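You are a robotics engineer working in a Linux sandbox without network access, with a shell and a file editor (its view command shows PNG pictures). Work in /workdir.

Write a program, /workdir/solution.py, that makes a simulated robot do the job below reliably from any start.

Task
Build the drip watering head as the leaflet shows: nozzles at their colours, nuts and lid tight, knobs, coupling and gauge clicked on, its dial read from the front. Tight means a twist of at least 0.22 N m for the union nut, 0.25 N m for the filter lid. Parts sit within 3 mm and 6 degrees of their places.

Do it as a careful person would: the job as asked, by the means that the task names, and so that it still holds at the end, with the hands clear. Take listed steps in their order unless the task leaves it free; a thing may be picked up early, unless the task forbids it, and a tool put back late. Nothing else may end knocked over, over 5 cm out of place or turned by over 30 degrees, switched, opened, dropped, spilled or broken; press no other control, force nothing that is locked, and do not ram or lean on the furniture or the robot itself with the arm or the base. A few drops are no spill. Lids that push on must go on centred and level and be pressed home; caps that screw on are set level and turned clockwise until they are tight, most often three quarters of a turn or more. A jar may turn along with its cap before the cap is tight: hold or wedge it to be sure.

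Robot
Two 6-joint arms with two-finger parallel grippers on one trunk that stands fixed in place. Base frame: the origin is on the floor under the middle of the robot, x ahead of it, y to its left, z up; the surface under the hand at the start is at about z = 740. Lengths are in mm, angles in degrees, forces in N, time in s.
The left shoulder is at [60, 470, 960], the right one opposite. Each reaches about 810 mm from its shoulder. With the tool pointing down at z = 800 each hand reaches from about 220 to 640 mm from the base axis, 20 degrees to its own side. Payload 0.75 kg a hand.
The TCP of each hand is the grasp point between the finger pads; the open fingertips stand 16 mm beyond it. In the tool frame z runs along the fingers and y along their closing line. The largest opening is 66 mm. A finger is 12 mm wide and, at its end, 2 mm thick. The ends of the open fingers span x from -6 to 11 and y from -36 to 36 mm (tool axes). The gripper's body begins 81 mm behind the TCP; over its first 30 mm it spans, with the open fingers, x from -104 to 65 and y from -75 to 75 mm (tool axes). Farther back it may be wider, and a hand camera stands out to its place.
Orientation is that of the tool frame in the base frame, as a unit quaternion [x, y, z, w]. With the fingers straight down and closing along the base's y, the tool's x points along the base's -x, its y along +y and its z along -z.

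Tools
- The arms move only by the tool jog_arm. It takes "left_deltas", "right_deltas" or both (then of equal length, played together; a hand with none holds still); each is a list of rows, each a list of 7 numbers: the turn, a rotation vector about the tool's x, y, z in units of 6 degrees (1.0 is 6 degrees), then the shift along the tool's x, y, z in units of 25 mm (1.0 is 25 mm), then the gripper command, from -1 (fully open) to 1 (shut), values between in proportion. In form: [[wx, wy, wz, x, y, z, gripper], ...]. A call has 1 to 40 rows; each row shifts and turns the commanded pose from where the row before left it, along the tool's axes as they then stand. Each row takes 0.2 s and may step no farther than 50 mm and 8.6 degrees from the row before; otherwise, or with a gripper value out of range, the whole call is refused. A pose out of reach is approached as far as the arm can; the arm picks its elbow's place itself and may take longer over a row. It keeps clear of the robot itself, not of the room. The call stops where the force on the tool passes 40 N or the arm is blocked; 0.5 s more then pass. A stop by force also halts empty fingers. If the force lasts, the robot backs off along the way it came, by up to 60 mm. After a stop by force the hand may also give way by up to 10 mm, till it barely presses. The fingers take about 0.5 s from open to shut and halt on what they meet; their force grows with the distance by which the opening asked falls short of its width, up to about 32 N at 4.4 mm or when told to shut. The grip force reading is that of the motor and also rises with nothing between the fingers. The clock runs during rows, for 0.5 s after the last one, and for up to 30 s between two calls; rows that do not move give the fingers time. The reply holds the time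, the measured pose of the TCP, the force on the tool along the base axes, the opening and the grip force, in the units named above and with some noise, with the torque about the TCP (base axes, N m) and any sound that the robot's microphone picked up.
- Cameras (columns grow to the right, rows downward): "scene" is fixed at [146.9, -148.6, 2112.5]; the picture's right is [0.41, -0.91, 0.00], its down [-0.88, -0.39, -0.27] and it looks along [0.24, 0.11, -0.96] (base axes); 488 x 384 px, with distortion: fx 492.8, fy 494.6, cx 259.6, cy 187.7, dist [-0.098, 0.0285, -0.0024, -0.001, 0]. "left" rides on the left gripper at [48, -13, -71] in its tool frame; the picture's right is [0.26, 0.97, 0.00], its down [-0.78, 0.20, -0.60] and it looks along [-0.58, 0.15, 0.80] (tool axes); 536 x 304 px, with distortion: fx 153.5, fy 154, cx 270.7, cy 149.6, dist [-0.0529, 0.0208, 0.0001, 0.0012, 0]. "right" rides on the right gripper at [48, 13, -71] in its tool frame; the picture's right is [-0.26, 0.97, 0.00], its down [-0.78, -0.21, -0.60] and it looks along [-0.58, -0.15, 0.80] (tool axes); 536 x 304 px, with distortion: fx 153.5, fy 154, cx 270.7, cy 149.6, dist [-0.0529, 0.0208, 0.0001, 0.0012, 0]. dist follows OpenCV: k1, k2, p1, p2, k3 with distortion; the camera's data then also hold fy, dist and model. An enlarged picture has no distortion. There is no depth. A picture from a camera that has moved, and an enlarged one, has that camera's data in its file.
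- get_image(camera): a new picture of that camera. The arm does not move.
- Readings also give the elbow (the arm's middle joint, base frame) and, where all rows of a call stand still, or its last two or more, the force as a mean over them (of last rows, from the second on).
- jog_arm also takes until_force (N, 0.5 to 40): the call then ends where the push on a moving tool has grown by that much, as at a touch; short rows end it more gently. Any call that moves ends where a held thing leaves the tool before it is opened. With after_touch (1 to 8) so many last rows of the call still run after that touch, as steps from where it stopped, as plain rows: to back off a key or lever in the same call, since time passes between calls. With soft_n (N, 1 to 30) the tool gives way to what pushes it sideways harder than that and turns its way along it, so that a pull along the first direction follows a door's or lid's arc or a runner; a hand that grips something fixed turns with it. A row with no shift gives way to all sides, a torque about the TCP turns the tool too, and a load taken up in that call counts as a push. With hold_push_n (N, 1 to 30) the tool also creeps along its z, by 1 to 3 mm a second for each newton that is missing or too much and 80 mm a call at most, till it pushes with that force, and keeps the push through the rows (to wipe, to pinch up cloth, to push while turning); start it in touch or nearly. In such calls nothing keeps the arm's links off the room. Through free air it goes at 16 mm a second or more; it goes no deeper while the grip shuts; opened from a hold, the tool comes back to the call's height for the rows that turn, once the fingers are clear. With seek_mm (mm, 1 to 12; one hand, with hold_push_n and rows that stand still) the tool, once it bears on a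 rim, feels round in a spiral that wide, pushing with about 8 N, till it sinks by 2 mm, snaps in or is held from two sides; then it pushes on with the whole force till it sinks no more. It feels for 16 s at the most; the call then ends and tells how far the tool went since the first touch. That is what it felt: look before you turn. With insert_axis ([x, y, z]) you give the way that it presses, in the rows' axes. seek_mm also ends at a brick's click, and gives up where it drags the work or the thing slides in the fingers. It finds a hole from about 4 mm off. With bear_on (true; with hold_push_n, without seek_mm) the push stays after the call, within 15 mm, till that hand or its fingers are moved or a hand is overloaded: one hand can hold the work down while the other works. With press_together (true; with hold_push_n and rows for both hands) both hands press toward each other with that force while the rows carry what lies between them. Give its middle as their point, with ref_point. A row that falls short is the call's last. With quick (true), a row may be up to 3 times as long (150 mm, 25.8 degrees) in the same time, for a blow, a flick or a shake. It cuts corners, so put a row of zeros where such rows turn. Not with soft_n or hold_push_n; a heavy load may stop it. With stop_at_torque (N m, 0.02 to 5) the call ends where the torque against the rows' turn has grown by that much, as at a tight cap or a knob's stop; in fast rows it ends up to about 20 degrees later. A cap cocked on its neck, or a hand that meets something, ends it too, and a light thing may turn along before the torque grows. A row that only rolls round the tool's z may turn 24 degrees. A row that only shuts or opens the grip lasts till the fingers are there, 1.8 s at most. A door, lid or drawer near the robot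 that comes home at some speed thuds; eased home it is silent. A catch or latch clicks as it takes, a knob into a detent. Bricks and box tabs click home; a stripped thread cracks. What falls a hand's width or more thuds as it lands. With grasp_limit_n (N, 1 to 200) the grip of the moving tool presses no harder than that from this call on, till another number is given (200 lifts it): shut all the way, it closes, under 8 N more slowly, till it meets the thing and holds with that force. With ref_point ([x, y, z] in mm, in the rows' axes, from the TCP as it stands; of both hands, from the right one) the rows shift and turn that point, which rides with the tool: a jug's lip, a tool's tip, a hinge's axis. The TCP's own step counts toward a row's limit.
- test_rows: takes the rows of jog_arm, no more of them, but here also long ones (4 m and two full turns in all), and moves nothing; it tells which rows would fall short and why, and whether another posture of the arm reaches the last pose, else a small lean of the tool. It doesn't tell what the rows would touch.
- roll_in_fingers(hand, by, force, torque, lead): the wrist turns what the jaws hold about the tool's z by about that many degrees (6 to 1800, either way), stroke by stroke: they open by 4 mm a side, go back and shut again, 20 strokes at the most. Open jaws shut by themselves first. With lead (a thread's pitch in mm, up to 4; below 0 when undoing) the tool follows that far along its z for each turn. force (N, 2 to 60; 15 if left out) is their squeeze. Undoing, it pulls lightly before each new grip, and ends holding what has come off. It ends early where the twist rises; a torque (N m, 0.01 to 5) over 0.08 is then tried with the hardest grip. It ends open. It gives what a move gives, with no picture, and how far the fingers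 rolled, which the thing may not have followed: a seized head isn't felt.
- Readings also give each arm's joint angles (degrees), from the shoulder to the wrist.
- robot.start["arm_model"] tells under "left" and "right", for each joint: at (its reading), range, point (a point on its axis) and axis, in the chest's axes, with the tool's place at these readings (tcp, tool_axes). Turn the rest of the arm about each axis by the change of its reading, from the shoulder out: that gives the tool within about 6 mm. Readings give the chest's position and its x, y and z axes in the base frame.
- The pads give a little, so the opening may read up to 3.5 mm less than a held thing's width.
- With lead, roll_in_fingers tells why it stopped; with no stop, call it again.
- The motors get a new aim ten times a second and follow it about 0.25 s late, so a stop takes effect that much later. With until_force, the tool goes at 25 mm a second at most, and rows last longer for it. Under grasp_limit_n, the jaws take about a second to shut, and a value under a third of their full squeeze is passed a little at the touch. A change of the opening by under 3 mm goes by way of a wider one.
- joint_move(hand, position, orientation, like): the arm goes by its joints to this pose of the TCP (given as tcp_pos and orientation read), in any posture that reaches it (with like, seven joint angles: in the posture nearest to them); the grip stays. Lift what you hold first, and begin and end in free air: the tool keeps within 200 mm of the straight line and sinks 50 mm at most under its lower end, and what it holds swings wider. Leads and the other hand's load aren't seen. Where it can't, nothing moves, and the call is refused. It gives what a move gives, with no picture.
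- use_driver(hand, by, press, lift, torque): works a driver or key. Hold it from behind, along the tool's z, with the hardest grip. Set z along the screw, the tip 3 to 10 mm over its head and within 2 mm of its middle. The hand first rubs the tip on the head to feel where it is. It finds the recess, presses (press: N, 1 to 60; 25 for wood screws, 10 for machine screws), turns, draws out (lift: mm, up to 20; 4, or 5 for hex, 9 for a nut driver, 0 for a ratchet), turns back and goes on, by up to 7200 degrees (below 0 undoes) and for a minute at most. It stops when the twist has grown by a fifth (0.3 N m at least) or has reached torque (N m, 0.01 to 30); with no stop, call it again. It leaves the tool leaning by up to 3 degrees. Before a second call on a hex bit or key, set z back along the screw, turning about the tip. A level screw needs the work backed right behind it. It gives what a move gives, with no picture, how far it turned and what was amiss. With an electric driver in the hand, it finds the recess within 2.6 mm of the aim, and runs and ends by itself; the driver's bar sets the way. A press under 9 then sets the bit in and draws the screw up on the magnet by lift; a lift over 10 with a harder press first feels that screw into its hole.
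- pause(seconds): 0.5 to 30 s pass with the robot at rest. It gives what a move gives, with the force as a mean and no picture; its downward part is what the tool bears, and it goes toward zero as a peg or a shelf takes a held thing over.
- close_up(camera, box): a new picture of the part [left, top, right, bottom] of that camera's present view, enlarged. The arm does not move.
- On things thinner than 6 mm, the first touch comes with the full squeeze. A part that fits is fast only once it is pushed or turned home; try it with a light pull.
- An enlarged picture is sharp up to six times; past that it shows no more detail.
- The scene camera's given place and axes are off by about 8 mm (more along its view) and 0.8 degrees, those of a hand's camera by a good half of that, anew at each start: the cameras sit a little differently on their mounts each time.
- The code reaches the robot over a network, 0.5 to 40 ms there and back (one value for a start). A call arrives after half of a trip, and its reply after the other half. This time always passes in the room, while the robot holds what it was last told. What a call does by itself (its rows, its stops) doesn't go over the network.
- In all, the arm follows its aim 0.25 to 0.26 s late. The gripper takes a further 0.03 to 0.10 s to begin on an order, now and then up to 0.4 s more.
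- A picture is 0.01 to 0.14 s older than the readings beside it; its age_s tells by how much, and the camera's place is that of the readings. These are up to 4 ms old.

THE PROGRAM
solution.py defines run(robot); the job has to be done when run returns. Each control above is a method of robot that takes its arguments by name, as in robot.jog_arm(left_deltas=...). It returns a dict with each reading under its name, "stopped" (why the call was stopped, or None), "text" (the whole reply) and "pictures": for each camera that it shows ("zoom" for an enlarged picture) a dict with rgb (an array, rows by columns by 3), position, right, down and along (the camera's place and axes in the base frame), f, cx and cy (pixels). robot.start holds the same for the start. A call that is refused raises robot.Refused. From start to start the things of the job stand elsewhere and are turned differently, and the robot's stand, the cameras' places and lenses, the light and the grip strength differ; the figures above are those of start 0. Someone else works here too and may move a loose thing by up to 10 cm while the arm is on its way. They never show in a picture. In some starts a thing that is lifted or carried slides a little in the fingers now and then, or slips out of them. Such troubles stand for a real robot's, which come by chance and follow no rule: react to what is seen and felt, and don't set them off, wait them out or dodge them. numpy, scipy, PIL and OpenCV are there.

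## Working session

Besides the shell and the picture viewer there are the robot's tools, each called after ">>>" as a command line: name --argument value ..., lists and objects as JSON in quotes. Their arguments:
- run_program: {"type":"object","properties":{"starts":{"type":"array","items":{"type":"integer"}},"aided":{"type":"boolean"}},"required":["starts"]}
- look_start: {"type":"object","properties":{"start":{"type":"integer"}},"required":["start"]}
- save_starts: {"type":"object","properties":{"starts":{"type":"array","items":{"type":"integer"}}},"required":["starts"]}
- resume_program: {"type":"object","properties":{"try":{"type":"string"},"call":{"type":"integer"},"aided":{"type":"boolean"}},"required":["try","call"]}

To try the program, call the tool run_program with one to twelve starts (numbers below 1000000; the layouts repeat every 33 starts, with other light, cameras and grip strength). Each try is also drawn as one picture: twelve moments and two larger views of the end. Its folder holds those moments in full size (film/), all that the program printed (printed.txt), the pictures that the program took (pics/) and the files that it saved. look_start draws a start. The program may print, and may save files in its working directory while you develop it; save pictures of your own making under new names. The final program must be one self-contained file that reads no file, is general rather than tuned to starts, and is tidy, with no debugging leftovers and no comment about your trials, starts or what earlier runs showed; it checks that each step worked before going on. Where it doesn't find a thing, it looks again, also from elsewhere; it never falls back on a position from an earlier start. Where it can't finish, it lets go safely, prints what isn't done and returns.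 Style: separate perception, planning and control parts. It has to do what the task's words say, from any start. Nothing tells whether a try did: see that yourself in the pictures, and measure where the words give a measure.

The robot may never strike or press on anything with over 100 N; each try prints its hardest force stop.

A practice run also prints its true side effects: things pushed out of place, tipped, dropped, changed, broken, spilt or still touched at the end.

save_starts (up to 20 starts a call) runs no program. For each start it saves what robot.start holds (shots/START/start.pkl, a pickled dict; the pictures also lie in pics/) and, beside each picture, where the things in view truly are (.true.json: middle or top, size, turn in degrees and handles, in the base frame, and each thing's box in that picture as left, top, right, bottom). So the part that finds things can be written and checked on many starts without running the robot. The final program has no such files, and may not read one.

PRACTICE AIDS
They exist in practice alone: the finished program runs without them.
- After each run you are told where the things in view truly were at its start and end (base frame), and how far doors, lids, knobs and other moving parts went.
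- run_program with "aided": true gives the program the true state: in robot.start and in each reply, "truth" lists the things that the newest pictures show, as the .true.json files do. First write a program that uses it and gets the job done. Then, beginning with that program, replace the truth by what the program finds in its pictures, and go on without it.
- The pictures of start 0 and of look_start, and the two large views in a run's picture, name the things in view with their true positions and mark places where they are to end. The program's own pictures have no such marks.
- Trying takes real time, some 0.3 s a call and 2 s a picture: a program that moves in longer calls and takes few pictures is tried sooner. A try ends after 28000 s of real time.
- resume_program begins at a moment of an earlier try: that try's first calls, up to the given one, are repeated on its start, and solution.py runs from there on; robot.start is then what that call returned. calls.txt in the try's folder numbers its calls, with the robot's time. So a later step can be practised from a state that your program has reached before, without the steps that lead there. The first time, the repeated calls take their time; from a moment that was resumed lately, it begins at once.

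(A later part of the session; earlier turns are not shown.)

```bash
cd /workdir && cat src/30_vision.py src/35_finding.py
```

```text
# ======================================================================================
# Perception: pictures
# ======================================================================================

NO_SOLIDS = np.zeros((0, 7))


def hidden_by(solids, eye, points, margin):
    """Which points lie behind one of the cylinders, each grown by the margin."""
    axis = solids[:, 3:6] - solids[:, :3]
    height, axis, origin, rays = length(axis), unit(axis), eye - solids[:, :3], points - eye
    level, climb = (origin * axis).sum(1), rays @ axis.T
    a = (rays ** 2).sum(1)[:, None] - climb ** 2 + 1e-9
    b = rays @ origin.T - climb * level
    c = (origin ** 2).sum(1) - level ** 2 - (solids[:, 6] + margin) ** 2
    root = np.sqrt(np.maximum(b * b - a * c, 0))
    climb = np.where(abs(climb) < 1e-6, 1e-6, climb)
    ends = (-margin - level) / climb, (height + margin - level) / climb
    enter, leave = np.maximum((-b - root) / a, np.minimum(*ends)), np.minimum((-b + root) / a, np.maximum(*ends))
    return ((enter < leave) & (enter < 1) & (leave > 0)).any(1)


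class View:
    """An undistorted picture, with the pose of its camera and of the hand that carries it."""

    def __init__(self, picture, camera, tool=None, gap=0.0):
        self.rgb = picture["rgb"]
        self.size = np.array(self.rgb.shape[1::-1])
        self.focal, self.centre = picture["f"], np.array([picture["cx"], picture["cy"]])
        self.camera, self.tool, self.gap = camera, tool, gap
        self.smooth = cv2.GaussianBlur(self.rgb.astype(np.float32), (0, 0), 0.9)
        self.grain = float(np.percentile(length(np.diff(self.smooth[::3], axis=1)), 30))
        self.maps = {}

    @property
    def eye(self):
        return self.camera[:3, 3]

    def local(self, points):
        return (points - self.eye) @ self.camera[:3, :3]

    def pixels(self, points):
        local = self.local(points)
        return local[..., :2] / np.maximum(local[..., 2:], 1) * self.focal + self.centre

    def on_level(self, pixels, z):
        """Where the rays through the pixels meet a level plane."""
        flat = (pixels - self.centre) / self.focal
        rays = np.concatenate([flat, np.ones_like(flat[..., :1])], -1) @ self.camera[:3, :3].T
        return self.eye + rays * (z - self.eye[2]) / np.minimum(rays[..., 2:], -1e-3)

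    def scale(self, point):
        """Pixels per mm at a point."""
        return self.focal / max(self.local(point)[2], 30)

    def behind_fingers(self, points, margin=0.7):
        hidden = np.zeros(len(points), bool)
        if self.tool is None:
            return hidden
        local = carry(inverse(self.tool), np.vstack([self.eye, points]))
        for side, planes in itertools.product((-1, 1), FINGER_PLANES):
            outside = (local * (1, side, 1) - (0, self.gap / 2, 0)) @ planes[:, :3].T + planes[:, 3] - margin
            slope = outside[1:] - outside[0]
            crossing = -outside[0] / np.where(abs(slope) < 1e-9, 1e-9, slope)
            hidden |= np.where(slope < 0, crossing, 0).max(1) < np.where(slope >= 0, crossing, 1).min(1).clip(max=1)
        return hidden

    def shows(self, points, own=NO_SOLIDS, others=NO_SOLIDS):
        pixels = self.pixels(points)
        shown = (self.local(points)[:, 2] > 10) & (pixels > 3).all(1) & (pixels < self.size - 4).all(1)
        shown[shown] = ~hidden_by(own, self.eye, points[shown], -0.35)
        shown[shown] = ~(hidden_by(others, self.eye, points[shown], 0.7) | self.behind_fingers(points[shown]))
        return shown

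    def outline(self, shape, at, others=NO_SOLIDS, spacing=5.0):
        """The visible edge points of a shape (in its own frame), their pixels and their normals."""
        points, directions = shape.edges(carry(inverse(at), self.eye), spacing / self.scale(at[:3, 3]))
        shown = self.shows(carry(at, points), shape.solids(at), others)
        points, directions = points[shown], directions[shown]
        pixels = self.pixels(carry(at, points))
        along = unit(self.pixels(carry(at, points + 0.1 * directions)) - pixels)
        return points, pixels, along[:, ::-1] * (1, -1)

    def sample(self, pixels):
        pixels = pixels.astype(np.float32)
        return cv2.remap(self.smooth, pixels[..., 0], pixels[..., 1], cv2.INTER_LINEAR, borderMode=cv2.BORDER_REPLICATE)

    def edges_across(self, pixels, normals, reach):
        """Along each normal: the offsets of the picture's edges, and their strengths from 0 to 1."""
        offsets, along = np.arange(-reach - 2, reach + 3), normals[:, None, ::-1] * (1, -1)
        line = pixels[:, None] + offsets[:, None] * normals[:, None]
        before, middle, after = (self.sample(line + k * along) for k in (-1.5, 0, 1.5))
        profile = (before + middle + after) / 3
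        slope = length(profile[:, 2:] - profile[:, :-2]) / 2
        left, top, right = slope[:, :-2], slope[:, 1:-1], slope[:, 2:]
        crosswise = length(after - before)[:, 2:-2] / 3
        floor = 1.2 + 1.5 * self.grain
        peak = (top >= left) & (top > right) & (top > floor) & (top > 1.3 * crosswise)
        where = offsets[2:-2] + np.where(peak, 0.5 * (left - right) / np.minimum(left - 2 * top + right, -1e-6), 0)
        return where, np.where(peak, top / (top + 2 * floor), 0)

    def direction_maps(self, shrink):
        """How much each pixel of the shrunken picture looks like an edge of each of 8 directions."""
        if shrink not in self.maps:
            small = cv2.resize(self.smooth, None, fx=1 / shrink, fy=1 / shrink, interpolation=cv2.INTER_AREA)
            gx, gy = cv2.Sobel(small, -1, 1, 0) / 8, cv2.Sobel(small, -1, 0, 1) / 8
            xx, xy, yy = (gx * gx).sum(2), (gx * gy).sum(2), (gy * gy).sum(2)
            strength = np.sqrt(xx + yy) / (np.sqrt(xx + yy) + 12)
            maps = []
            for a in np.arange(8) * np.pi / 8:
                share = (xx * np.cos(a) ** 2 + xy * np.sin(2 * a) + yy * np.sin(a) ** 2) / (xx + yy + 1e-3)
                maps.append(cv2.GaussianBlur((share ** 3 - 0.3) * strength, (0, 0), 0.8))
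            self.maps[shrink] = np.array(maps, np.float32)
        return self.maps[shrink]


@dataclass
class Fit:
    pose: np.ndarray
    score: float = 0.0      # the share of the visible outline that lies on edges of the picture
    points: int = 0


def slide(view, shape, at, reach, grain, others=NO_SOLIDS):
    """Slides a shape level, by up to the reach, to where its outline fits best; gives the pose and a score."""
    scale = view.scale(at[:3, 3])
    shrink = int(max(1, round(grain * scale)))
    _, pixels, normals = view.outline(shape, at, others, spacing=2.5 * shrink)
    if len(pixels) < 8:
        return at, 0.0
    span = int(reach * scale / shrink) + 1
    maps = np.pad(view.direction_maps(shrink), ((0, 0), (span, span + 1), (span, span + 1)))
    windows = np.lib.stride_tricks.sliding_window_view(maps, (2 * span + 1, 2 * span + 1), axis=(1, 2))
    cells = ((pixels + 0.5) / shrink).astype(int)
    bins = np.round(np.arctan2(normals[:, 1], normals[:, 0]) / np.pi * 8).astype(int) % 8
    scores = windows[bins, cells[:, 1], cells[:, 0]].mean(0)
    step = (np.array(np.unravel_index(scores.argmax(), scores.shape))[::-1] - span) * shrink
    here, there = view.on_level(np.array([pixels.mean(0), pixels.mean(0) + step]), at[2, 3] + 10)
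    return shifted(at, there - here), float(scores.max())


def fit_edges(view, shape, start, spread, capture, others=NO_SOLIDS, prior=None, worth=15, axes=np.eye(3)):
    """Moves a shape till its outline lies on the picture's edges, which may be `capture` mm away.

    `spread` tells how far the pose may be from the prior one (by default the start), as a twist in the axes.
    `worth` is the number of independent measurements that the whole outline is good for.
    """
    at, prior = start, start if prior is None else prior
    scale, both = view.scale(start[:3, 3]), np.kron(np.eye(2), axes)
    stiffness = both / np.square(spread) @ both.T
    fine = max(0.8, 0.15 * scale)
    rounds = int(np.log(max(capture * scale / fine, 1)) / np.log(1.5)) + 2
    for width in np.geomspace(max(capture * scale, fine), fine, rounds):
        points, pixels, normals = view.outline(shape, at, others)
        if len(points) < 10:
            return Fit(start)
        where, strength = view.edges_across(pixels, normals, int(2.5 * width) + 1)
        for _ in range(4):
            world = carry(at, points)
            offset = ((view.pixels(world) - pixels) * normals).sum(1)
            weights = strength * np.exp(-0.5 * ((where - offset[:, None]) / width) ** 2)
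            total = weights.sum(1)
            error = (weights * where).sum(1) / (total + 1e-9) - offset
            trust = total / (total + 0.2) * min(1, worth / len(points)) / (0.5 * width) ** 2
            local = view.local(world)
            pull = np.c_[normals, -(normals * local[:, :2]).sum(1) / local[:, 2]] * view.focal / local[:, 2:]
            pull = pull @ view.camera[:3, :3].T
            jacobian = np.c_[pull, np.radians(np.cross(world - at[:3, 3], pull))]
            at = moved(at, np.linalg.solve(jacobian.T @ (jacobian * trust[:, None]) + stiffness,
                                           jacobian.T @ (trust * error) + stiffness @ twist_between(at, prior)))
    near = (strength > 0) & (abs(where - offset[:, None]) < max(1.2, 0.35 * scale))
    return Fit(at, float(near.any(1).mean()), len(points))


# ======================================================================================
# Perception: finding the plate and the parts
# ======================================================================================

# Colours as the logarithms of red and of blue over green.
COLOURS = {"wood": (0.24, -0.28), "red": (0.76, -0.2), "green": (-0.42, -0.3), "blue": (-0.3, 0.5),
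           "yellow": (0.2, -0.9), "grey": (0.0, 0.02)}


def colour_mask(view, colour):
    if "colours" not in view.maps:
        logs = np.log(view.smooth + 10)
        chroma = logs[..., None, ::2] - logs[..., None, 1:2]
        view.maps["colours"] = length(chroma - np.float32(list(COLOURS.values()))).argmin(-1)
    return view.maps["colours"] == list(COLOURS).index(colour)


def silhouette(view, points):
    return cv2.convexHull(view.pixels(points).clip(-3000, 3000).astype(np.float32))


def filled(view, outlines, grown=0):
    """A mask of the picture's pixels inside the outlines."""
    mask = np.zeros(view.rgb.shape[:2], np.uint8)
    for outline in outlines:
        cv2.fillConvexPoly(mask, outline.round().astype(np.int32), 1)
    return cv2.dilate(mask, np.ones((2 * grown + 1,) * 2, np.uint8)) > 0


def finger_mask(view):
    fingers = [carry(view.tool, (np.vstack(pair) + (0, view.gap / 2, 0)) * (1, side, 1))
               for side in (-1, 1) for pair in zip(FINGER_CORNERS[:2], FINGER_CORNERS[1:3])]
    return filled(view, [silhouette(view, finger) for finger in fingers], grown=int(view.focal / 60))


def blobs(view, colour, hidden):
    """The outlines of the patches of a colour, and whether each is seen whole."""
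    mask = cv2.morphologyEx((colour_mask(view, colour) & ~hidden).astype(np.uint8), cv2.MORPH_OPEN, np.ones((3, 3)))
    border = cv2.dilate(np.pad(hidden[1:-1, 1:-1], 1, constant_values=True).astype(np.uint8), np.ones((3, 3)))
    for contour in cv2.findContours(mask, cv2.RETR_EXTERNAL, cv2.CHAIN_APPROX_NONE)[0]:
        if cv2.contourArea(contour) > 25:
            whole = border[contour[:, 0, 1], contour[:, 0, 0]].mean() < 0.1
            yield cv2.convexHull(contour).astype(np.float32), whole


def overlap(a, b):
    common = cv2.intersectConvexConvex(a, b)[0]
    return common / (cv2.contourArea(a) + cv2.contourArea(b) - common + 1e-6)


def centre_of(outline):
    moments = cv2.moments(outline)
    return np.array([moments["m10"], moments["m01"]]) / (moments["m00"] + 1e-9)


def coloured_points(kind, at):
    """The points that bound the patch of colour that a part shows."""
    return carry(at, kind.hull[kind.hull[:, 2] > kind.height - 1.5] if kind.shiny and at[2, 2] > 0.7 else kind.hull)


def share_of(view, colour, points, others=NO_SOLIDS):
    """The share of the visible points that show a colour."""
    columns, rows = view.pixels(points[view.shows(points, others=others)]).round().astype(int).T
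    return colour_mask(view, colour)[rows, columns].sum() / max(len(rows), 4)


def colour_share(view, kind, at, others=NO_SOLIDS):
    """The share of a part's visible surface that shows its colour."""
    points = coloured_points(kind, at)
    return share_of(view, kind.colour, points.mean(0) + (points - points.mean(0)) * (0.92 if kind is GASKET else 0.75), others)


def attitudes(kind):
    """The ways in which a part may rest: upright, on its side or on its head."""
    yield np.eye(3)
    if kind not in RINGS:
        slant = np.degrees(np.arctan2(3.6, 30)) if kind.shape is NOZZLE_SHAPE else 0
        for yaw in range(0, 180 if kind.reversible else 360, 15):
            yield rot(UP * yaw) @ rot((0, 90 + slant, 0))


def spread_for(kind, at, across, height):
    """How far a part that rests may be from a pose: one that stands can only be shifted."""
    if at[2, 2] < 0.7:
        return [across, across, height, 3, 3, 12]
    return [across, across, height] + [8 if kind in RINGS else 0.3] * 2 + [0.01]


def explain_blob(view, outline, kind):
    """The pose of a part that best explains a patch of colour."""
    guesses = []
    for turn in attitudes(kind):
        at = kind.resting(0, 0, BOARD + kind.raised, turn)
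        at = shifted(at, (view.on_level(centre_of(outline), at[2, 3]) - at[:3, 3]))
        for _ in range(2):
            points = coloured_points(kind, at)
            here, there = view.on_level(np.array([centre_of(silhouette(view, points)), centre_of(outline)]),
                                        points[:, 2].mean())
            at = shifted(at, there - here)
        guesses.append((overlap(silhouette(view, coloured_points(kind, at)), outline), at))
    fits = [Fit(np.eye(4))]
    for match, at in guesses[:1] + sorted(guesses[1:], key=lambda guess: -guess[0])[:2]:
        if match > 0.35:
            start, _ = slide(view, kind.shape, at, 5, 0.7)
            fit = fit_edges(view, kind.shape, start, spread_for(kind, at, 8, 4), 2)
            match = max(overlap(silhouette(view, points), outline)
                        for points in (coloured_points(kind, fit.pose), carry(fit.pose, kind.hull)))
            fit.score *= min(1, match / 0.8) * (1 if at[2, 2] > 0.7 else 0.85)
            if kind in RINGS:
                fit.score *= 1 - 0.5 * share_of(view, kind.colour, carry(fit.pose, circle(1.5, kind.height, 6)))
            fits.append(fit)
    return max(fits, key=lambda fit: fit.score)


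def find_parts(view, kinds, ignored=()):
    """The parts that a view shows whole. `ignored` are sets of points that bound other things."""
    hidden, found = finger_mask(view) | filled(view, [silhouette(view, points) for points in ignored]), []
    for colour in dict.fromkeys(kind.colour for kind in kinds):
        for outline, whole in blobs(view, colour, hidden):
            if whole:
                trials = [(kind, explain_blob(view, outline, kind)) for kind in kinds if kind.colour == colour]
                found.append(max(trials, key=lambda trial: trial[1].score))
    return [Part(kind, fit.pose, fit.score) for kind, fit in found if fit.score > 0.45]


def fit_resting(view, part, reach, others):
    """Finds a part again that rests within a reach of where it was."""
    kind, start = part.kind, part.pose
    if reach > 4:
        start, _ = slide(view, kind.shape, start, reach, 0.7, others)
    fit = fit_edges(view, kind.shape, start, spread_for(kind, start, 8, 6), 2, others)
    if kind is SEAL and angle_between(fit.pose[:3, 2], UP) < 10:
        level = flat_pose(*fit.pose[:3, 3], heading(start[:, 0]))
        fit = fit_edges(view, kind.shape, level, [8, 8, 6, 0.01, 0.01, 0.01], 1, others)
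    fit.score *= min(1, colour_share(view, kind, fit.pose, others) / 0.6)
    return fit


def fit_held(view, load):
    """Finds a part between the fingers, also where it has slid or swung in them."""
    kind, at, pad = load.kind, view.tool @ load.pose, carry(view.tool, PAD)
    forward = unit(np.cross(view.tool[:3, 1], at[:3, 2]))
    axes = np.column_stack([forward, np.cross(at[:3, 2], forward), at[:3, 2]])
    droop = 3 if kind is GASKET else 1.5
    fits = [fit_edges(view, kind.shape, at, [2, 1, 2, droop, 2.5, 0.01], 1.5, worth=30, axes=axes)]
    if fits[0].score < 0.7:
        for x, z, swung in itertools.product((-4, 0, 4), (0, -5), (-12, 0, 12)):
            start = pose(pad + axes @ (x, 0, z), rot(axes[:, 1] * swung)) @ pose(-pad) @ at
            fits.append(fit_edges(view, kind.shape, start, [4, 1, 4, droop, 8, 0.01], 2.5, worth=30, axes=axes))
            fits[-1].score -= 0.06
    for fit in fits:
        fit.score *= min(1, colour_share(view, kind, fit.pose) / 0.5)
    return max(fits, key=lambda fit: fit.score)


def fit_plate(view, guess, reach, others):
    """Finds the plate again within a reach of where it was."""
    if reach < 6:
        return fit_edges(view, PLATE, guess, [4, 4, 3, 0.7, 0.7, 1], reach, others, worth=60)
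    turned = [slide(view, PLATE, guess @ flat_pose(0, 0, 0, yaw), reach, 2.5, others) for yaw in range(-9, 10, 3)]
    return fit_edges(view, PLATE, max(turned, key=lambda trial: trial[1])[0], [30, 30, 20, 5, 5, 8], 7, others, worth=60)


def find_plate(view, others=NO_SOLIDS):
    """Finds the plate anywhere in a view, beginning at its coloured labels."""
    guesses = [(flat_pose(0, 0, TABLE), 0.0)]
    for colour in NOZZLES:
        for outline, _ in blobs(view, colour, finger_mask(view)):
            corners = view.on_level(outline[:, 0], TABLE + PLATE_SIZE[2])[:, :2].astype(np.float32)
            (x, y), sides, angle = cv2.minAreaRect(corners)
            if 42 < max(sides) < 68 and 11 < min(sides) < 27:
                for yaw, column in itertools.product(angle + 90 * (sides[1] > sides[0]) + np.array([0, 180]), COLUMNS):
                    at = flat_pose(x, y, TABLE, yaw) @ pose((-column, -LABEL_ROW, 0))
                    guesses.append(slide(view, PLATE, at, 12, 2.5, others))
    fits = [fit_edges(view, PLATE, at, [30, 30, 20, 5, 5, 8], 7, others, worth=60)
            for at, score in sorted(guesses, key=lambda guess: -guess[1])[:3] if score > 0]
    return max(fits, key=lambda fit: fit.score * min(1, fit.points / 250), default=Fit(np.eye(4)))


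def label_votes(view, plate):
    """For each label, the share of it that shows each of the nozzles' colours."""
    patch = np.array([(x, LABEL_ROW + y, PLATE_SIZE[2]) for x in range(-24, 25, 4) for y in range(-6, 7, 3)])
    votes = []
    for column in COLUMNS:
        points = carry(plate, patch + (column, 0, 0))
        columns, rows = view.pixels(points[view.shows(points, PLATE.solids(plate))]).round().astype(int).T
        votes.append([colour_mask(view, colour)[rows, columns].sum() / len(patch) for colour in NOZZLES])
    return np.array(votes)


def dial_pattern(image):
    """The fine detail of a dial, drawn at 3 pixels per mm, by angle and radius."""
    detail = cv2.GaussianBlur(image, (0, 0), 1.0) - cv2.GaussianBlur(image, (0, 0), 5.0)
    return [cv2.warpPolar(detail, (54, 360), (66 + dx, 66 + dy), 54, cv2.INTER_LINEAR)[:, 12:]
            for dx, dy in itertools.product((0, -1.5, 1.5), repeat=2)]


def drawn_dial():
    """The gauge's face when it is read from -y: nine ticks, the needle at the first, and BAR below the hub."""
    image = np.zeros((133, 133), np.uint8)
    strokes = [(225 - 33.75 * k, 15.2 if k % 2 else 12.8, 18, 255) for k in range(9)] + [(225, 0, 13, 150)]
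    for angle, inner, outer, white in strokes:
        way = 3 * np.array([np.cos(np.radians(angle)), -np.sin(np.radians(angle))])
        ends = [tuple(np.round((66 + radius * way) * 16).astype(int)) for radius in (inner, outer)]
        cv2.line(image, *ends, white, 3, cv2.LINE_AA, 4)
    cv2.putText(image, "BAR", (43, 107), cv2.FONT_HERSHEY_SIMPLEX, 0.76, 255, 2, cv2.LINE_AA)
    return dial_pattern(image.astype(np.float32))[0]


def read_dial(view, at):
    """By how much a gauge's dial is turned in the frame of a pose, and how well it then matches."""
    steps = (np.arange(133) - 66) / 3
    face = np.stack([*np.meshgrid(steps, -steps), np.full((133, 133), GAUGE.height)], -1)
    drawn, matches = drawn_dial(), []
    for seen in dial_pattern(view.sample(view.pixels(carry(at, face))).mean(2)):
        spectrum = (np.fft.rfft(seen, axis=0) * np.fft.rfft(drawn, axis=0).conj()).sum(1)
        matches.append(np.fft.irfft(spectrum) / (np.linalg.norm(seen) * np.linalg.norm(drawn) + 1e-6))
    matches = np.max(matches, axis=0)
    return wrap(-float(matches.argmax())), float(matches.max())
```

```bash
cd /workdir && cat src/40_calibration.py src/50_planning.py
```

```text
# ======================================================================================
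# Perception: where the hands, their cameras and the plate truly are
# ======================================================================================

def picture_pose(picture):
    axes = np.column_stack([picture["right"], picture["down"], picture["along"]])
    return pose(picture["position"], Rotation.from_matrix(axes).as_matrix())


def read_pose(reply, hand):
    return pose(reply[hand + "_tcp_pos"], Rotation.from_quat(reply[hand + "_orientation"]).as_matrix())


@dataclass(eq=False)
class Mark:
    """A thing that stands still at a known height while it is looked at."""
    x: float
    y: float
    z: float
    yaw: float = 0.0

    @property
    def pose(self):
        return flat_pose(self.x, self.y, self.z, self.yaw)


class Calibration:
    """Learns from sightings of marks how far each arm lies from its readings.

    For each arm it keeps the joints' zero errors, their give under the arm's weight, and a turn of
    the camera about the fingertips.
    """

    SPREAD = np.array([2.0, 2.0, 2.0, 4.0, 2.5, 4.0] + [0.02, 0.15, 0.5, 0.7, 0.7, 0.02] + [0.35] * 3)
    PLATE_NOISE = np.array([0.35] * 3 + [0.1] * 3)
    PART_NOISE = np.array([1.2] * 3 + [1e6] * 3)

    def __init__(self, start):
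        chest = np.array(start["chest position"])
        self.arms = {h: Kinematics(start["arm_model"][h], chest) for h in HANDS}
        self.mounts = {h: inverse(read_pose(start, h)) @ picture_pose(start["pictures"][h]) for h in HANDS}
        self.errors = {h: np.zeros(len(self.SPREAD)) for h in HANDS}
        self.sightings = {h: [] for h in HANDS}

    def joint_errors(self, hand, angles):
        return self.errors[hand][:6] + self.errors[hand][6:12] * self.arms[hand].weight_torques(angles)

    def mount(self, hand):
        return moved(pose(FINGERTIP), np.r_[0, 0, 0, self.errors[hand][12:]]) @ pose(-FINGERTIP) @ self.mounts[hand]

    def add_sighting(self, hand, angles, mark, seen, noise):
        """Takes in a mark's pose as the camera saw it. The first sightings and the latest ones are kept."""
        sightings = self.sightings[hand]
        sightings.append((angles, self.arms[hand].weight_torques(angles), mark, seen, noise))
        if len(sightings) > 24:
            del sightings[10]
        for _ in range(4):
            if self.refine() < 0.2:
                break

    def refine(self):
        """One step of robust least squares over all sightings; gives the step's size."""
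        n = len(self.SPREAD)
        marks = list(dict.fromkeys(sighting[2] for hand in HANDS for sighting in self.sightings[hand]))
        stiffness = np.r_[np.tile(self.SPREAD ** -2, 2), np.full(3 * len(marks), 1e-4)]
        normal = np.diag(stiffness)
        pull = -stiffness * np.r_[self.errors["left"], self.errors["right"], np.zeros(3 * len(marks))]
        for side, hand in enumerate(HANDS):
            errors, mount = self.errors[hand], self.mount(hand)
            for angles, torques, mark, seen, noise in self.sightings[hand]:
                local = mount @ seen
                point = FINGERTIP if noise is self.PLATE_NOISE else local[:3, 3]
                tool, joints = self.arms[hand].jacobian(angles + errors[:6] + errors[6:12] * torques, point)
                miss = twist_between(tool @ pose(point), mark.pose @ inverse(local) @ pose(point)) / noise
                jacobian, first = np.zeros((6, len(stiffness))), n * side
                jacobian[:, first:first + 12] = np.c_[joints, joints * torques]
                lever = tool[:3, :3] @ (point - FINGERTIP)
                jacobian[:, first + 12:first + n] = np.c_[np.radians(np.cross(tool[:3, :3].T, lever)), tool[:3, :3].T].T
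                first = 2 * n + 3 * marks.index(mark)
                jacobian[:2, first:first + 2] = -np.eye(2)
                jacobian[:, first + 2] = -np.r_[np.radians(np.cross(UP, carry(tool, point) - mark.pose[:3, 3])), UP]
                jacobian /= noise[:, None]
                trust = max(0.02, 1 / (1 + miss @ miss / 25))
                normal += trust * jacobian.T @ jacobian
                pull += trust * jacobian.T @ miss
        step = np.linalg.solve(normal, pull)
        for side, hand in enumerate(HANDS):
            self.errors[hand] += step[side * n:side * n + n]
        for mark, (x, y, yaw) in zip(marks, step[2 * n:].reshape(-1, 3)):
            mark.x, mark.y, mark.yaw = mark.x + x, mark.y + y, mark.yaw + yaw
        return np.abs(step[:2 * n]).max()


def find_mount(picture, mount, gap):
    """Where the camera sits on the hand, from its picture of the open fingertips."""
    shape, tips = finger_shape(gap), pose(turn=tool_turn(0))
    shape.lines = [(a - FINGERTIP, b - FINGERTIP) for a, b in shape.lines]
    view, fits = View(picture, tips @ pose(-FINGERTIP) @ mount), []
    for depth in (-7, 0, 7):
        start, _ = slide(view, shape, shifted(tips, depth * unit(view.eye)), 16, 0.8)
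        fits.append(fit_edges(view, shape, start, [8, 8, 8, 0.4, 0.4, 0.4], 1.5, prior=tips, worth=40))
    best = max(fits, key=lambda fit: fit.score)
    return pose(FINGERTIP) @ inverse(best.pose) @ view.camera, best.score


# ======================================================================================
# Planning
# ======================================================================================

@dataclass
class Bench:
    """What is known of the things on the table."""
    plate: Mark = None
    loose: list = field(default_factory=list)       # parts that lie about
    seated: list = field(default_factory=list)      # seats that have their parts
    boards: list = field(default_factory=list)      # the near and far corners of boxes that hold the boards
    last_seen: dict = field(default_factory=dict)   # where a part of each kind went missing
    back: float = 700.0                             # from here on the leaflet may lean

    def mounted(self):
        return [Part(seat.kind, self.plate.pose @ seat.at(seat.home)) for seat in self.seated]

    def solids(self, without=None):
        """The cylinders that the parts fill."""
        return np.vstack([NO_SOLIDS] + [part.solids for part in self.loose + self.mounted() if part is not without])

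    def outline_boards(self):
        for kit in KITS:
            hulls = [part.hull[:, :2] for part in self.loose if part.kind in kit and part.score > 0.6]
            if hulls:
                low, high = np.vstack(hulls).min(0) - (40, 55), np.vstack(hulls).max(0) + (40, 55)
                outward = np.array([0, 300 * np.sign(low[1] + high[1])])
                self.boards.append((np.minimum(low, low + outward), np.maximum(high, high + outward)))
        self.back = max([carry(self.plate.pose, PLATE_CORNERS)[:, 0].max() + 30] + [high[0] for _, high in self.boards])

    def board_overlap(self, points):
        """How deep level points reach into the boxes of the boards."""
        return max([-1e3] + [np.minimum(points - low, high - points).min(-1).max() for low, high in self.boards])


class Room:
    """How high things stand over each spot of the table, for things grown sideways by several margins."""

    CELL, COLUMNS, ROWS = 2.0, 550, 800

    def __init__(self, bench, without=None):
        solids = bench.solids(without)
        if bench.plate:
            solids = np.vstack([solids, PLATE.solids(bench.plate.pose)])
        lean = length(unit(solids[:, 3:6] - solids[:, :3])[:, :2])
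        tops = solids[:, [2, 5]].max(1) + lean * solids[:, 6]
        self.heights = {}
        for margin in (2, 7, 16):
            leaflet = 2 * (np.arange(self.COLUMNS) * self.CELL + margin - bench.back).clip(min=0)
            heights = self.heights[margin] = np.tile(np.float32(TABLE + leaflet), (self.ROWS, 1))
            for low, high in bench.boards if margin > 2 else ():
                cv2.rectangle(heights, *self.cells([low, high]).tolist(), BOARD, -1)
            if bench.plate:
                slab = carry(bench.plate.pose, PLATE_CORNERS + margin * np.sign(PLATE_CORNERS))
                cv2.fillConvexPoly(heights, self.cells(slab), TABLE + PLATE_SIZE[2])
            for k in tops.argsort():
                width = round(2 * (solids[k, 6] + margin) / self.CELL)
                cv2.line(heights, *self.cells([solids[k, :3], solids[k, 3:6]]).tolist(), tops[k], width)

    def cells(self, points):
        cells = np.asarray(points)[:, :2] / self.CELL + (0.5, self.ROWS / 2 + 0.5)
        return cells.clip(0, (self.COLUMNS - 1, self.ROWS - 1)).astype(np.int32)

    def clearance(self, points, margin):
        """How far the points stay above all things."""
        columns, rows = self.cells(points).T
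        return (points[:, 2] - self.heights[margin][rows, columns]).min()

    def cost(self, chain, tool, gap):
        """How awkward a pose of a hand is: infinite where it is out of reach or touches something."""
        span = chain.span(tool)
        if tool[2, 2] > -0.55 or span > chain.REACH - 8:
            return np.inf
        fingers, hand = carry(tool, finger_skin(gap)), carry(tool, HAND_SKIN)
        if self.clearance(fingers, 2) < 0 or self.clearance(hand, 7) < 4:
            return np.inf
        crowding = max(0, -self.clearance(fingers, 7) - 8) + max(0, 20 - self.clearance(hand, 16))
        return reach_cost(chain, tool) + 0.12 * crowding

    def way(self, chain, start, goal, skin):
        """Postures that lift a hand, take it across over all things and lower it into the goal."""
        for level in np.arange(min(start[2, 3], goal[2, 3]), TABLE + 260, 15) if goal[2, 3] < TABLE + 260 else [0]:
            ends = [drawn_in(chain, shifted(tool, UP * max(0, level - tool[2, 3]))) for tool in (start, goal)]
            across = np.vstack([carry(chain.forward(angles), skin) for angles in np.linspace(*ends, 16)])
            if across[:, 2].min() > BOARD + 60 and self.clearance(across, 16) > 18:
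                break
        steep = [drawn_in(chain, shifted(tool, UP * np.clip(level - tool[2, 3], 0, 20))) for tool in (start, goal)]
        return [steep[0], *ends, steep[1], drawn_in(chain, goal)]


def reach_cost(chain, tool):
    angles, span = chain.backward(tool), chain.span(tool)
    if angles is None:
        return np.inf
    lean = angle_between(tool[:3, 2], -UP)
    return ((max(0, span - 555) / 15) ** 2 + (max(0, 300 - span) / 40) ** 2 + (lean / 22) ** 2
            + (angles[3] / 45) ** 2 + (angles[5] / 140) ** 2 + (max(0, abs(angles[5]) - 150) / 6) ** 2)


def drawn_in(chain, tool):
    """The posture for a pose, or for the nearest one toward the shoulder that is within reach."""
    inward = unit((chain.shoulder - tool[:3, 3]) * (1, 1, 0))
    for way, tilt in itertools.product(range(0, 120, 6), (0, 4, -4)):
        angles = chain.backward(moved(tool, np.r_[way * inward, tilt * np.cross(UP, inward)]))
        if angles is not None:
            return angles
    raise Trouble(f"no posture near {tool[:3, 3].round()}")


def parking(chain):
    side = np.sign(chain.shoulder[1])
    return pose((300, 400 * side, TABLE + 240), tool_turn(-15 * side))


def viewpoint(chain, mount, target, distance, pitch=0, turn=0):
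    """A pose in which the hand's camera sees a target from a distance, clear of the fingers."""
    sight = unit(np.r_[-0.18 * unit(mount[:2, 3]), 1])
    for less, lean in itertools.product((1, 0.8, 0.6), range(pitch, 56, 5)):
        axes = tool_turn(heading(target - chain.shoulder) + turn, lean)
        tool = pose(target - axes @ (mount[:3, 3] + less * distance * sight), axes)
        if tool[2, 3] > TABLE + 140 and chain.span(tool) < chain.REACH - 8 and chain.backward(tool) is not None:
            return tool
    raise Trouble(f"no view of {np.round(target)}")


# --- Taking a part from one place to another ------------------------------------------

YAWS = np.arange(0, 360, 15)


@dataclass
class Transfer:
    cost: float = np.inf
    hand: str = None
    hold: np.ndarray = None     # the part's pose in the tool's frame
    twist: np.ndarray = None    # how the part's frame is turned first to suit the hand
    target: np.ndarray = None   # the pose into which it is put


def cheapest(transfers):
    return min(transfers, key=lambda transfer: transfer.cost, default=Transfer())


def opening(kind):
    return 9 if kind is GASKET else min(66, kind.grip_width + 18)


def holds(kind, pitches):
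    """Poses that a part may have in the hand. The gasket is taken by its wall."""
    for pitch, side in itertools.product(pitches, (-1, 1) if kind is GASKET else (0,)):
        axes = tool_turn(0, pitch)
        yield inverse(pose((0, side * (GASKET_WALL + 0.8), kind.grip_height + 3) - axes @ PAD, axes))


def twists(part):
    """The turns of a part's frame that leave it as it looks, and after which level jaws can close on it."""
    if abs(part.pose[2, 2]) > 0.7:
        return [flat_pose(0, 0, 0, yaw) for yaw in YAWS]
    level = flat_pose(0, 0, 0, heading(part.pose[2]))
    ends = [level] + [level @ pose(2 * part.kind.middle, rot((0, 180, 0)))] * part.kind.reversible
    return [end @ flat_pose(0, 0, 0, yaw) for end in ends for yaw in (0, 180)]


class Planner:
    """Chooses the hand, the grip and the places for each move."""

    EASY = 12.0         # a transfer that costs less needs no stop on the way
    STOP = 6.0          # the cost of a stop on the way

    def __init__(self, bench, chains):
        self.bench, self.chains = bench, chains

    def transfer(self, room, part, targets, pitches, matched=False):
        """The easiest way to bring a part into one of the target poses; if matched, into the one of its own turn."""
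        turns, gap, best = twists(part), opening(part.kind), Transfer()
        for (hand, chain), hold in itertools.product(self.chains.items(), holds(part.kind, pitches)):
            tools = [part.pose @ turn @ inverse(hold) for turn in turns]
            lowness = 0.5 * (max(tool[2, 3] for tool in tools) - np.array(tools)[:, 2, 3]) * (part.kind is GASKET)
            take = [room.cost(chain, tool, gap) for tool in tools] + lowness
            if take.min() < best.cost:
                put = np.array([room.cost(chain, target @ inverse(hold), gap - 8) for target in targets])
                i, k = [(take + put).argmin()] * 2 if matched else (take.argmin(), put.argmin())
                best = cheapest([best, Transfer(take[i] + put[k], hand, hold, turns[i], targets[k])])
        return best

    def to_seat(self, part, seat, room=None):
        if not part.upright:
            return Transfer()
        targets = [self.bench.plate.pose @ seat.at(seat.rest + 4, yaw - part.dial) for yaw in YAWS]
        pitches = range(0, int(part.kind.steepest) + 1, 5)
        return self.transfer(room or Room(self.bench, part), part, targets, pitches, matched=part.kind is GAUGE)

    def free_spots(self, room, part, keep_out):
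        """Places on the bare table, far enough from all things, the handiest first."""
        spots, around = [], np.vstack([circle(part.kind.radius + r, TABLE + 1, 24) for r in (-8, 10, 28)])
        for spot in lattice((255, 575, 9), (-440, 440, 23), (0, 0, 1)):
            outside = keep_out is None or cv2.pointPolygonTest(keep_out, tuple(spot[:2]), True) < -70
            if outside and room.clearance(around + spot, 7) > 0:
                spots.append(spot)
        chosen = []
        reaches = np.array([[length((spot - chain.shoulder)[:2]) for chain in self.chains.values()] for spot in spots])
        for unease in (abs(reaches[:, 0] - 400), abs(reaches[:, 1] - 400), reaches.max(1) / 2) if spots else ():
            unease = unease + 0.15 * length(np.array(spots)[:, :2] - part.centre[:2])
            chosen += [k for k in unease.argsort()[:2] if k not in chosen]
        return [spots[k] for k in chosen]

    def to_table(self, part, seat=None, keep_out=None):
        """The easiest way to set a part on the table, upright if that can be done, and then handy for its seat."""
        room, kind = Room(self.bench, part), part.kind
        pitches = range(0, 46, 5) if part.upright else range(-180, 180, 5)
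        spots = self.free_spots(room, part, keep_out)
        for lean in (0,) if part.upright else (0, 90):
            transfers = []
            for x, y, _ in spots:
                targets = [kind.resting(x, y, TABLE, rot(UP * yaw) @ rot((0, way * lean, 0)))
                           for yaw in YAWS for way in ((1, -1) if lean else (1,))]
                transfer = self.transfer(room, part, targets, pitches)
                if transfer.cost < np.inf and seat and not lean:
                    staged = Part(kind, transfer.target, dial=part.dial - heading(transfer.twist[:, 0]))
                    transfer.cost += min(self.to_seat(staged, seat, room).cost, 40)
                transfers.append(transfer)
            if cheapest(transfers).cost < np.inf:
                break
        return cheapest(transfers)

    def next_move(self, part, seat):
        """A transfer that brings a part nearer to its seat, and whether it ends there."""
        direct = self.to_seat(part, seat)
        if direct.cost > self.EASY:
            staged = self.to_table(part, seat)
            if staged.cost + self.STOP < direct.cost:
                return staged, False
        if direct.cost == np.inf:
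            raise Trouble(f"no way to take the {part.kind.name} at {part.centre.round()}")
        return direct, True

    def with_hold(self, hand, load, targets):
        """The easiest of the target poses for a part that is in the hand already."""
        room, chain = Room(self.bench), self.chains[hand]
        best = cheapest(Transfer(room.cost(chain, target @ inverse(load.pose), load.kind.grip_width + 8), target=target)
                        for target in targets)
        return best.target if best.cost < np.inf else None

    def screwing(self, seat):
        """The hand that turns a nut or a lid."""
        place = carry(self.bench.plate.pose, (seat.x, seat.y, 0))
        return min(self.chains, key=lambda hand: length(place - self.chains[hand].shoulder))

    # --- Bringing the plate within reach ----------------------------------------------

    def plate_cost(self, plate, seats):
        """How awkward the work that is left would be with the plate in a pose."""
        corners = carry(plate, PLATE_CORNERS)[:, :2]
        border = np.linspace(corners, np.roll(corners, 1, 0), 12).reshape(-1, 2)
        cost = 0.4 * max(0, TABLE_FRONT + 8 - corners[:, 0].min()) + 0.3 * max(0, self.bench.board_overlap(border))
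        for seat in seats:
            place = carry(plate, (seat.x, seat.y, 0))
            reaches = {hand: length((place - chain.shoulder)[:2]) for hand, chain in self.chains.items()}
            sides = [np.sign(part.centre[1]) for part in self.bench.loose if part.kind is seat.kind]
            pitch = max(0, reaches["left" if sum(sides) > 0 else "right"] - 560) / 3.4
            cost += min((pitch / 22) ** 2 + 0.5 * max(0, pitch - seat.kind.steepest), 5)
            if seat.fastening == "screw":
                cost += (max(0, min(reaches.values()) - 555) / 10) ** 2
        return cost

    def plate_goal(self, seats):
        """The shift that brings the plate where it is best worked on, or None if it stands well enough."""
        plate = self.bench.plate.pose
        shifts = lattice((270, 450, 19), (-120, 120, 25), (TABLE, TABLE, 1)) - plate[:3, 3]
        costs = np.array([self.plate_cost(shifted(plate, shift), seats) for shift in shifts]) + 0.01 * length(shifts)
        turned = [carry(plate, (seat.x, seat.y, 0)) for seat in seats if seat.fastening == "screw"]
        reached = all(min(length((place - c.shoulder)[:2]) for c in self.chains.values()) < 579 for place in turned)
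        return None if reached and self.plate_cost(plate, seats) < costs.min() + 5 else shifts[costs.argmin()]

    def swept(self, shift):
        """The level outline of the plate's way."""
        corners = carry(self.bench.plate.pose, PLATE_CORNERS)
        return cv2.convexHull(np.vstack([corners, corners + shift, corners + shift * (1, 0, 0)])[:, :2].astype(np.float32))

    def next_stroke(self, shift):
        """The first part of a shift of the plate: it is drawn out between the boards before it goes sideways."""
        corners = carry(self.bench.plate.pose, PLATE_CORNERS)[:, :2]
        border = np.linspace(corners, np.roll(corners, 1, 0), 24).reshape(-1, 2)
        overlaps = [self.bench.board_overlap(border + share * shift[:2]) for share in np.linspace(0, 1, 12)]
        if max(overlaps) > max(overlaps[0], overlaps[-1], 0) + 4 and abs(shift[0]) > 15:
            shift = shift * (1, 0, 0)
        return shift / np.ceil(length(shift) / 150)

    def pulling_grips(self, shift):
        """For each hand a pose and an opening at one of the plate's posts, from which both can shift it."""
        room, plate, options = Room(self.bench), self.bench.plate.pose, {hand: [] for hand in HANDS}
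        for (hand, chain), (x, y, radius) in itertools.product(self.chains.items(), PLATE_POSTS):
            grips, gap = [], 2 * radius + 15
            for (z, shallow), pitch, turn in itertools.product(((26, 0), (33, 0.7), (41, 4)), (5, 15, 25, 35, 42),
                                                               range(-45, 46, 15)):
                post = carry(plate, (x, y, z))
                axes = tool_turn(heading(post - chain.shoulder) + turn, pitch)
                tool = pose(post - axes @ FINGERTIP, axes)
                cost = room.cost(chain, tool, gap)
                if cost < np.inf:
                    cost += 0.5 * reach_cost(chain, shifted(tool, shift)) + shallow - 0.7 * (pitch / 22) ** 2
                    grips.append((cost, tool, gap))
            options[hand] += sorted(grips, key=lambda grip: grip[0])[:12]
        pairs = [(a[0] + b[0] + 2 * self.pull_softness((a[1], b[1]), shift), a, b)
                 for a, b in itertools.product(*options.values()) if length((a[1] - b[1])[:3, 3]) > 100]
        for cost, *grips in sorted(pairs, key=lambda pair: pair[0]):
            left, right = (carry(tool, np.vstack([HAND_SKIN, finger_skin(gap)[::5]])) for _, tool, gap in grips)
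            if cost < np.inf and cdist(left, right).min() > 28:
                return {hand: grip[1:] for hand, grip in zip(HANDS, grips)}
        raise Trouble("the hands cannot both get hold of the plate")

    def pull_softness(self, tools, shift):
        """The mm per N by which two arms give when they pull the plate: each is stiff only toward its shoulder."""
        stiffness = np.zeros((3, 3))
        for tool, chain in zip(tools, self.chains.values()):
            lever, out = (carry(tool, FINGERTIP) - self.bench.plate.pose[:3, 3])[:2], unit((tool[:3, 3] - chain.shoulder)[:2])
            wrench = np.vstack([np.eye(2), (-lever[1], lever[0])])
            stiffness += wrench @ (np.eye(2) / 11 + np.outer(out, out) / 1.7) @ wrench.T
        pull = np.r_[unit(shift[:2]), 0]
        return pull @ np.linalg.solve(stiffness, pull)
```

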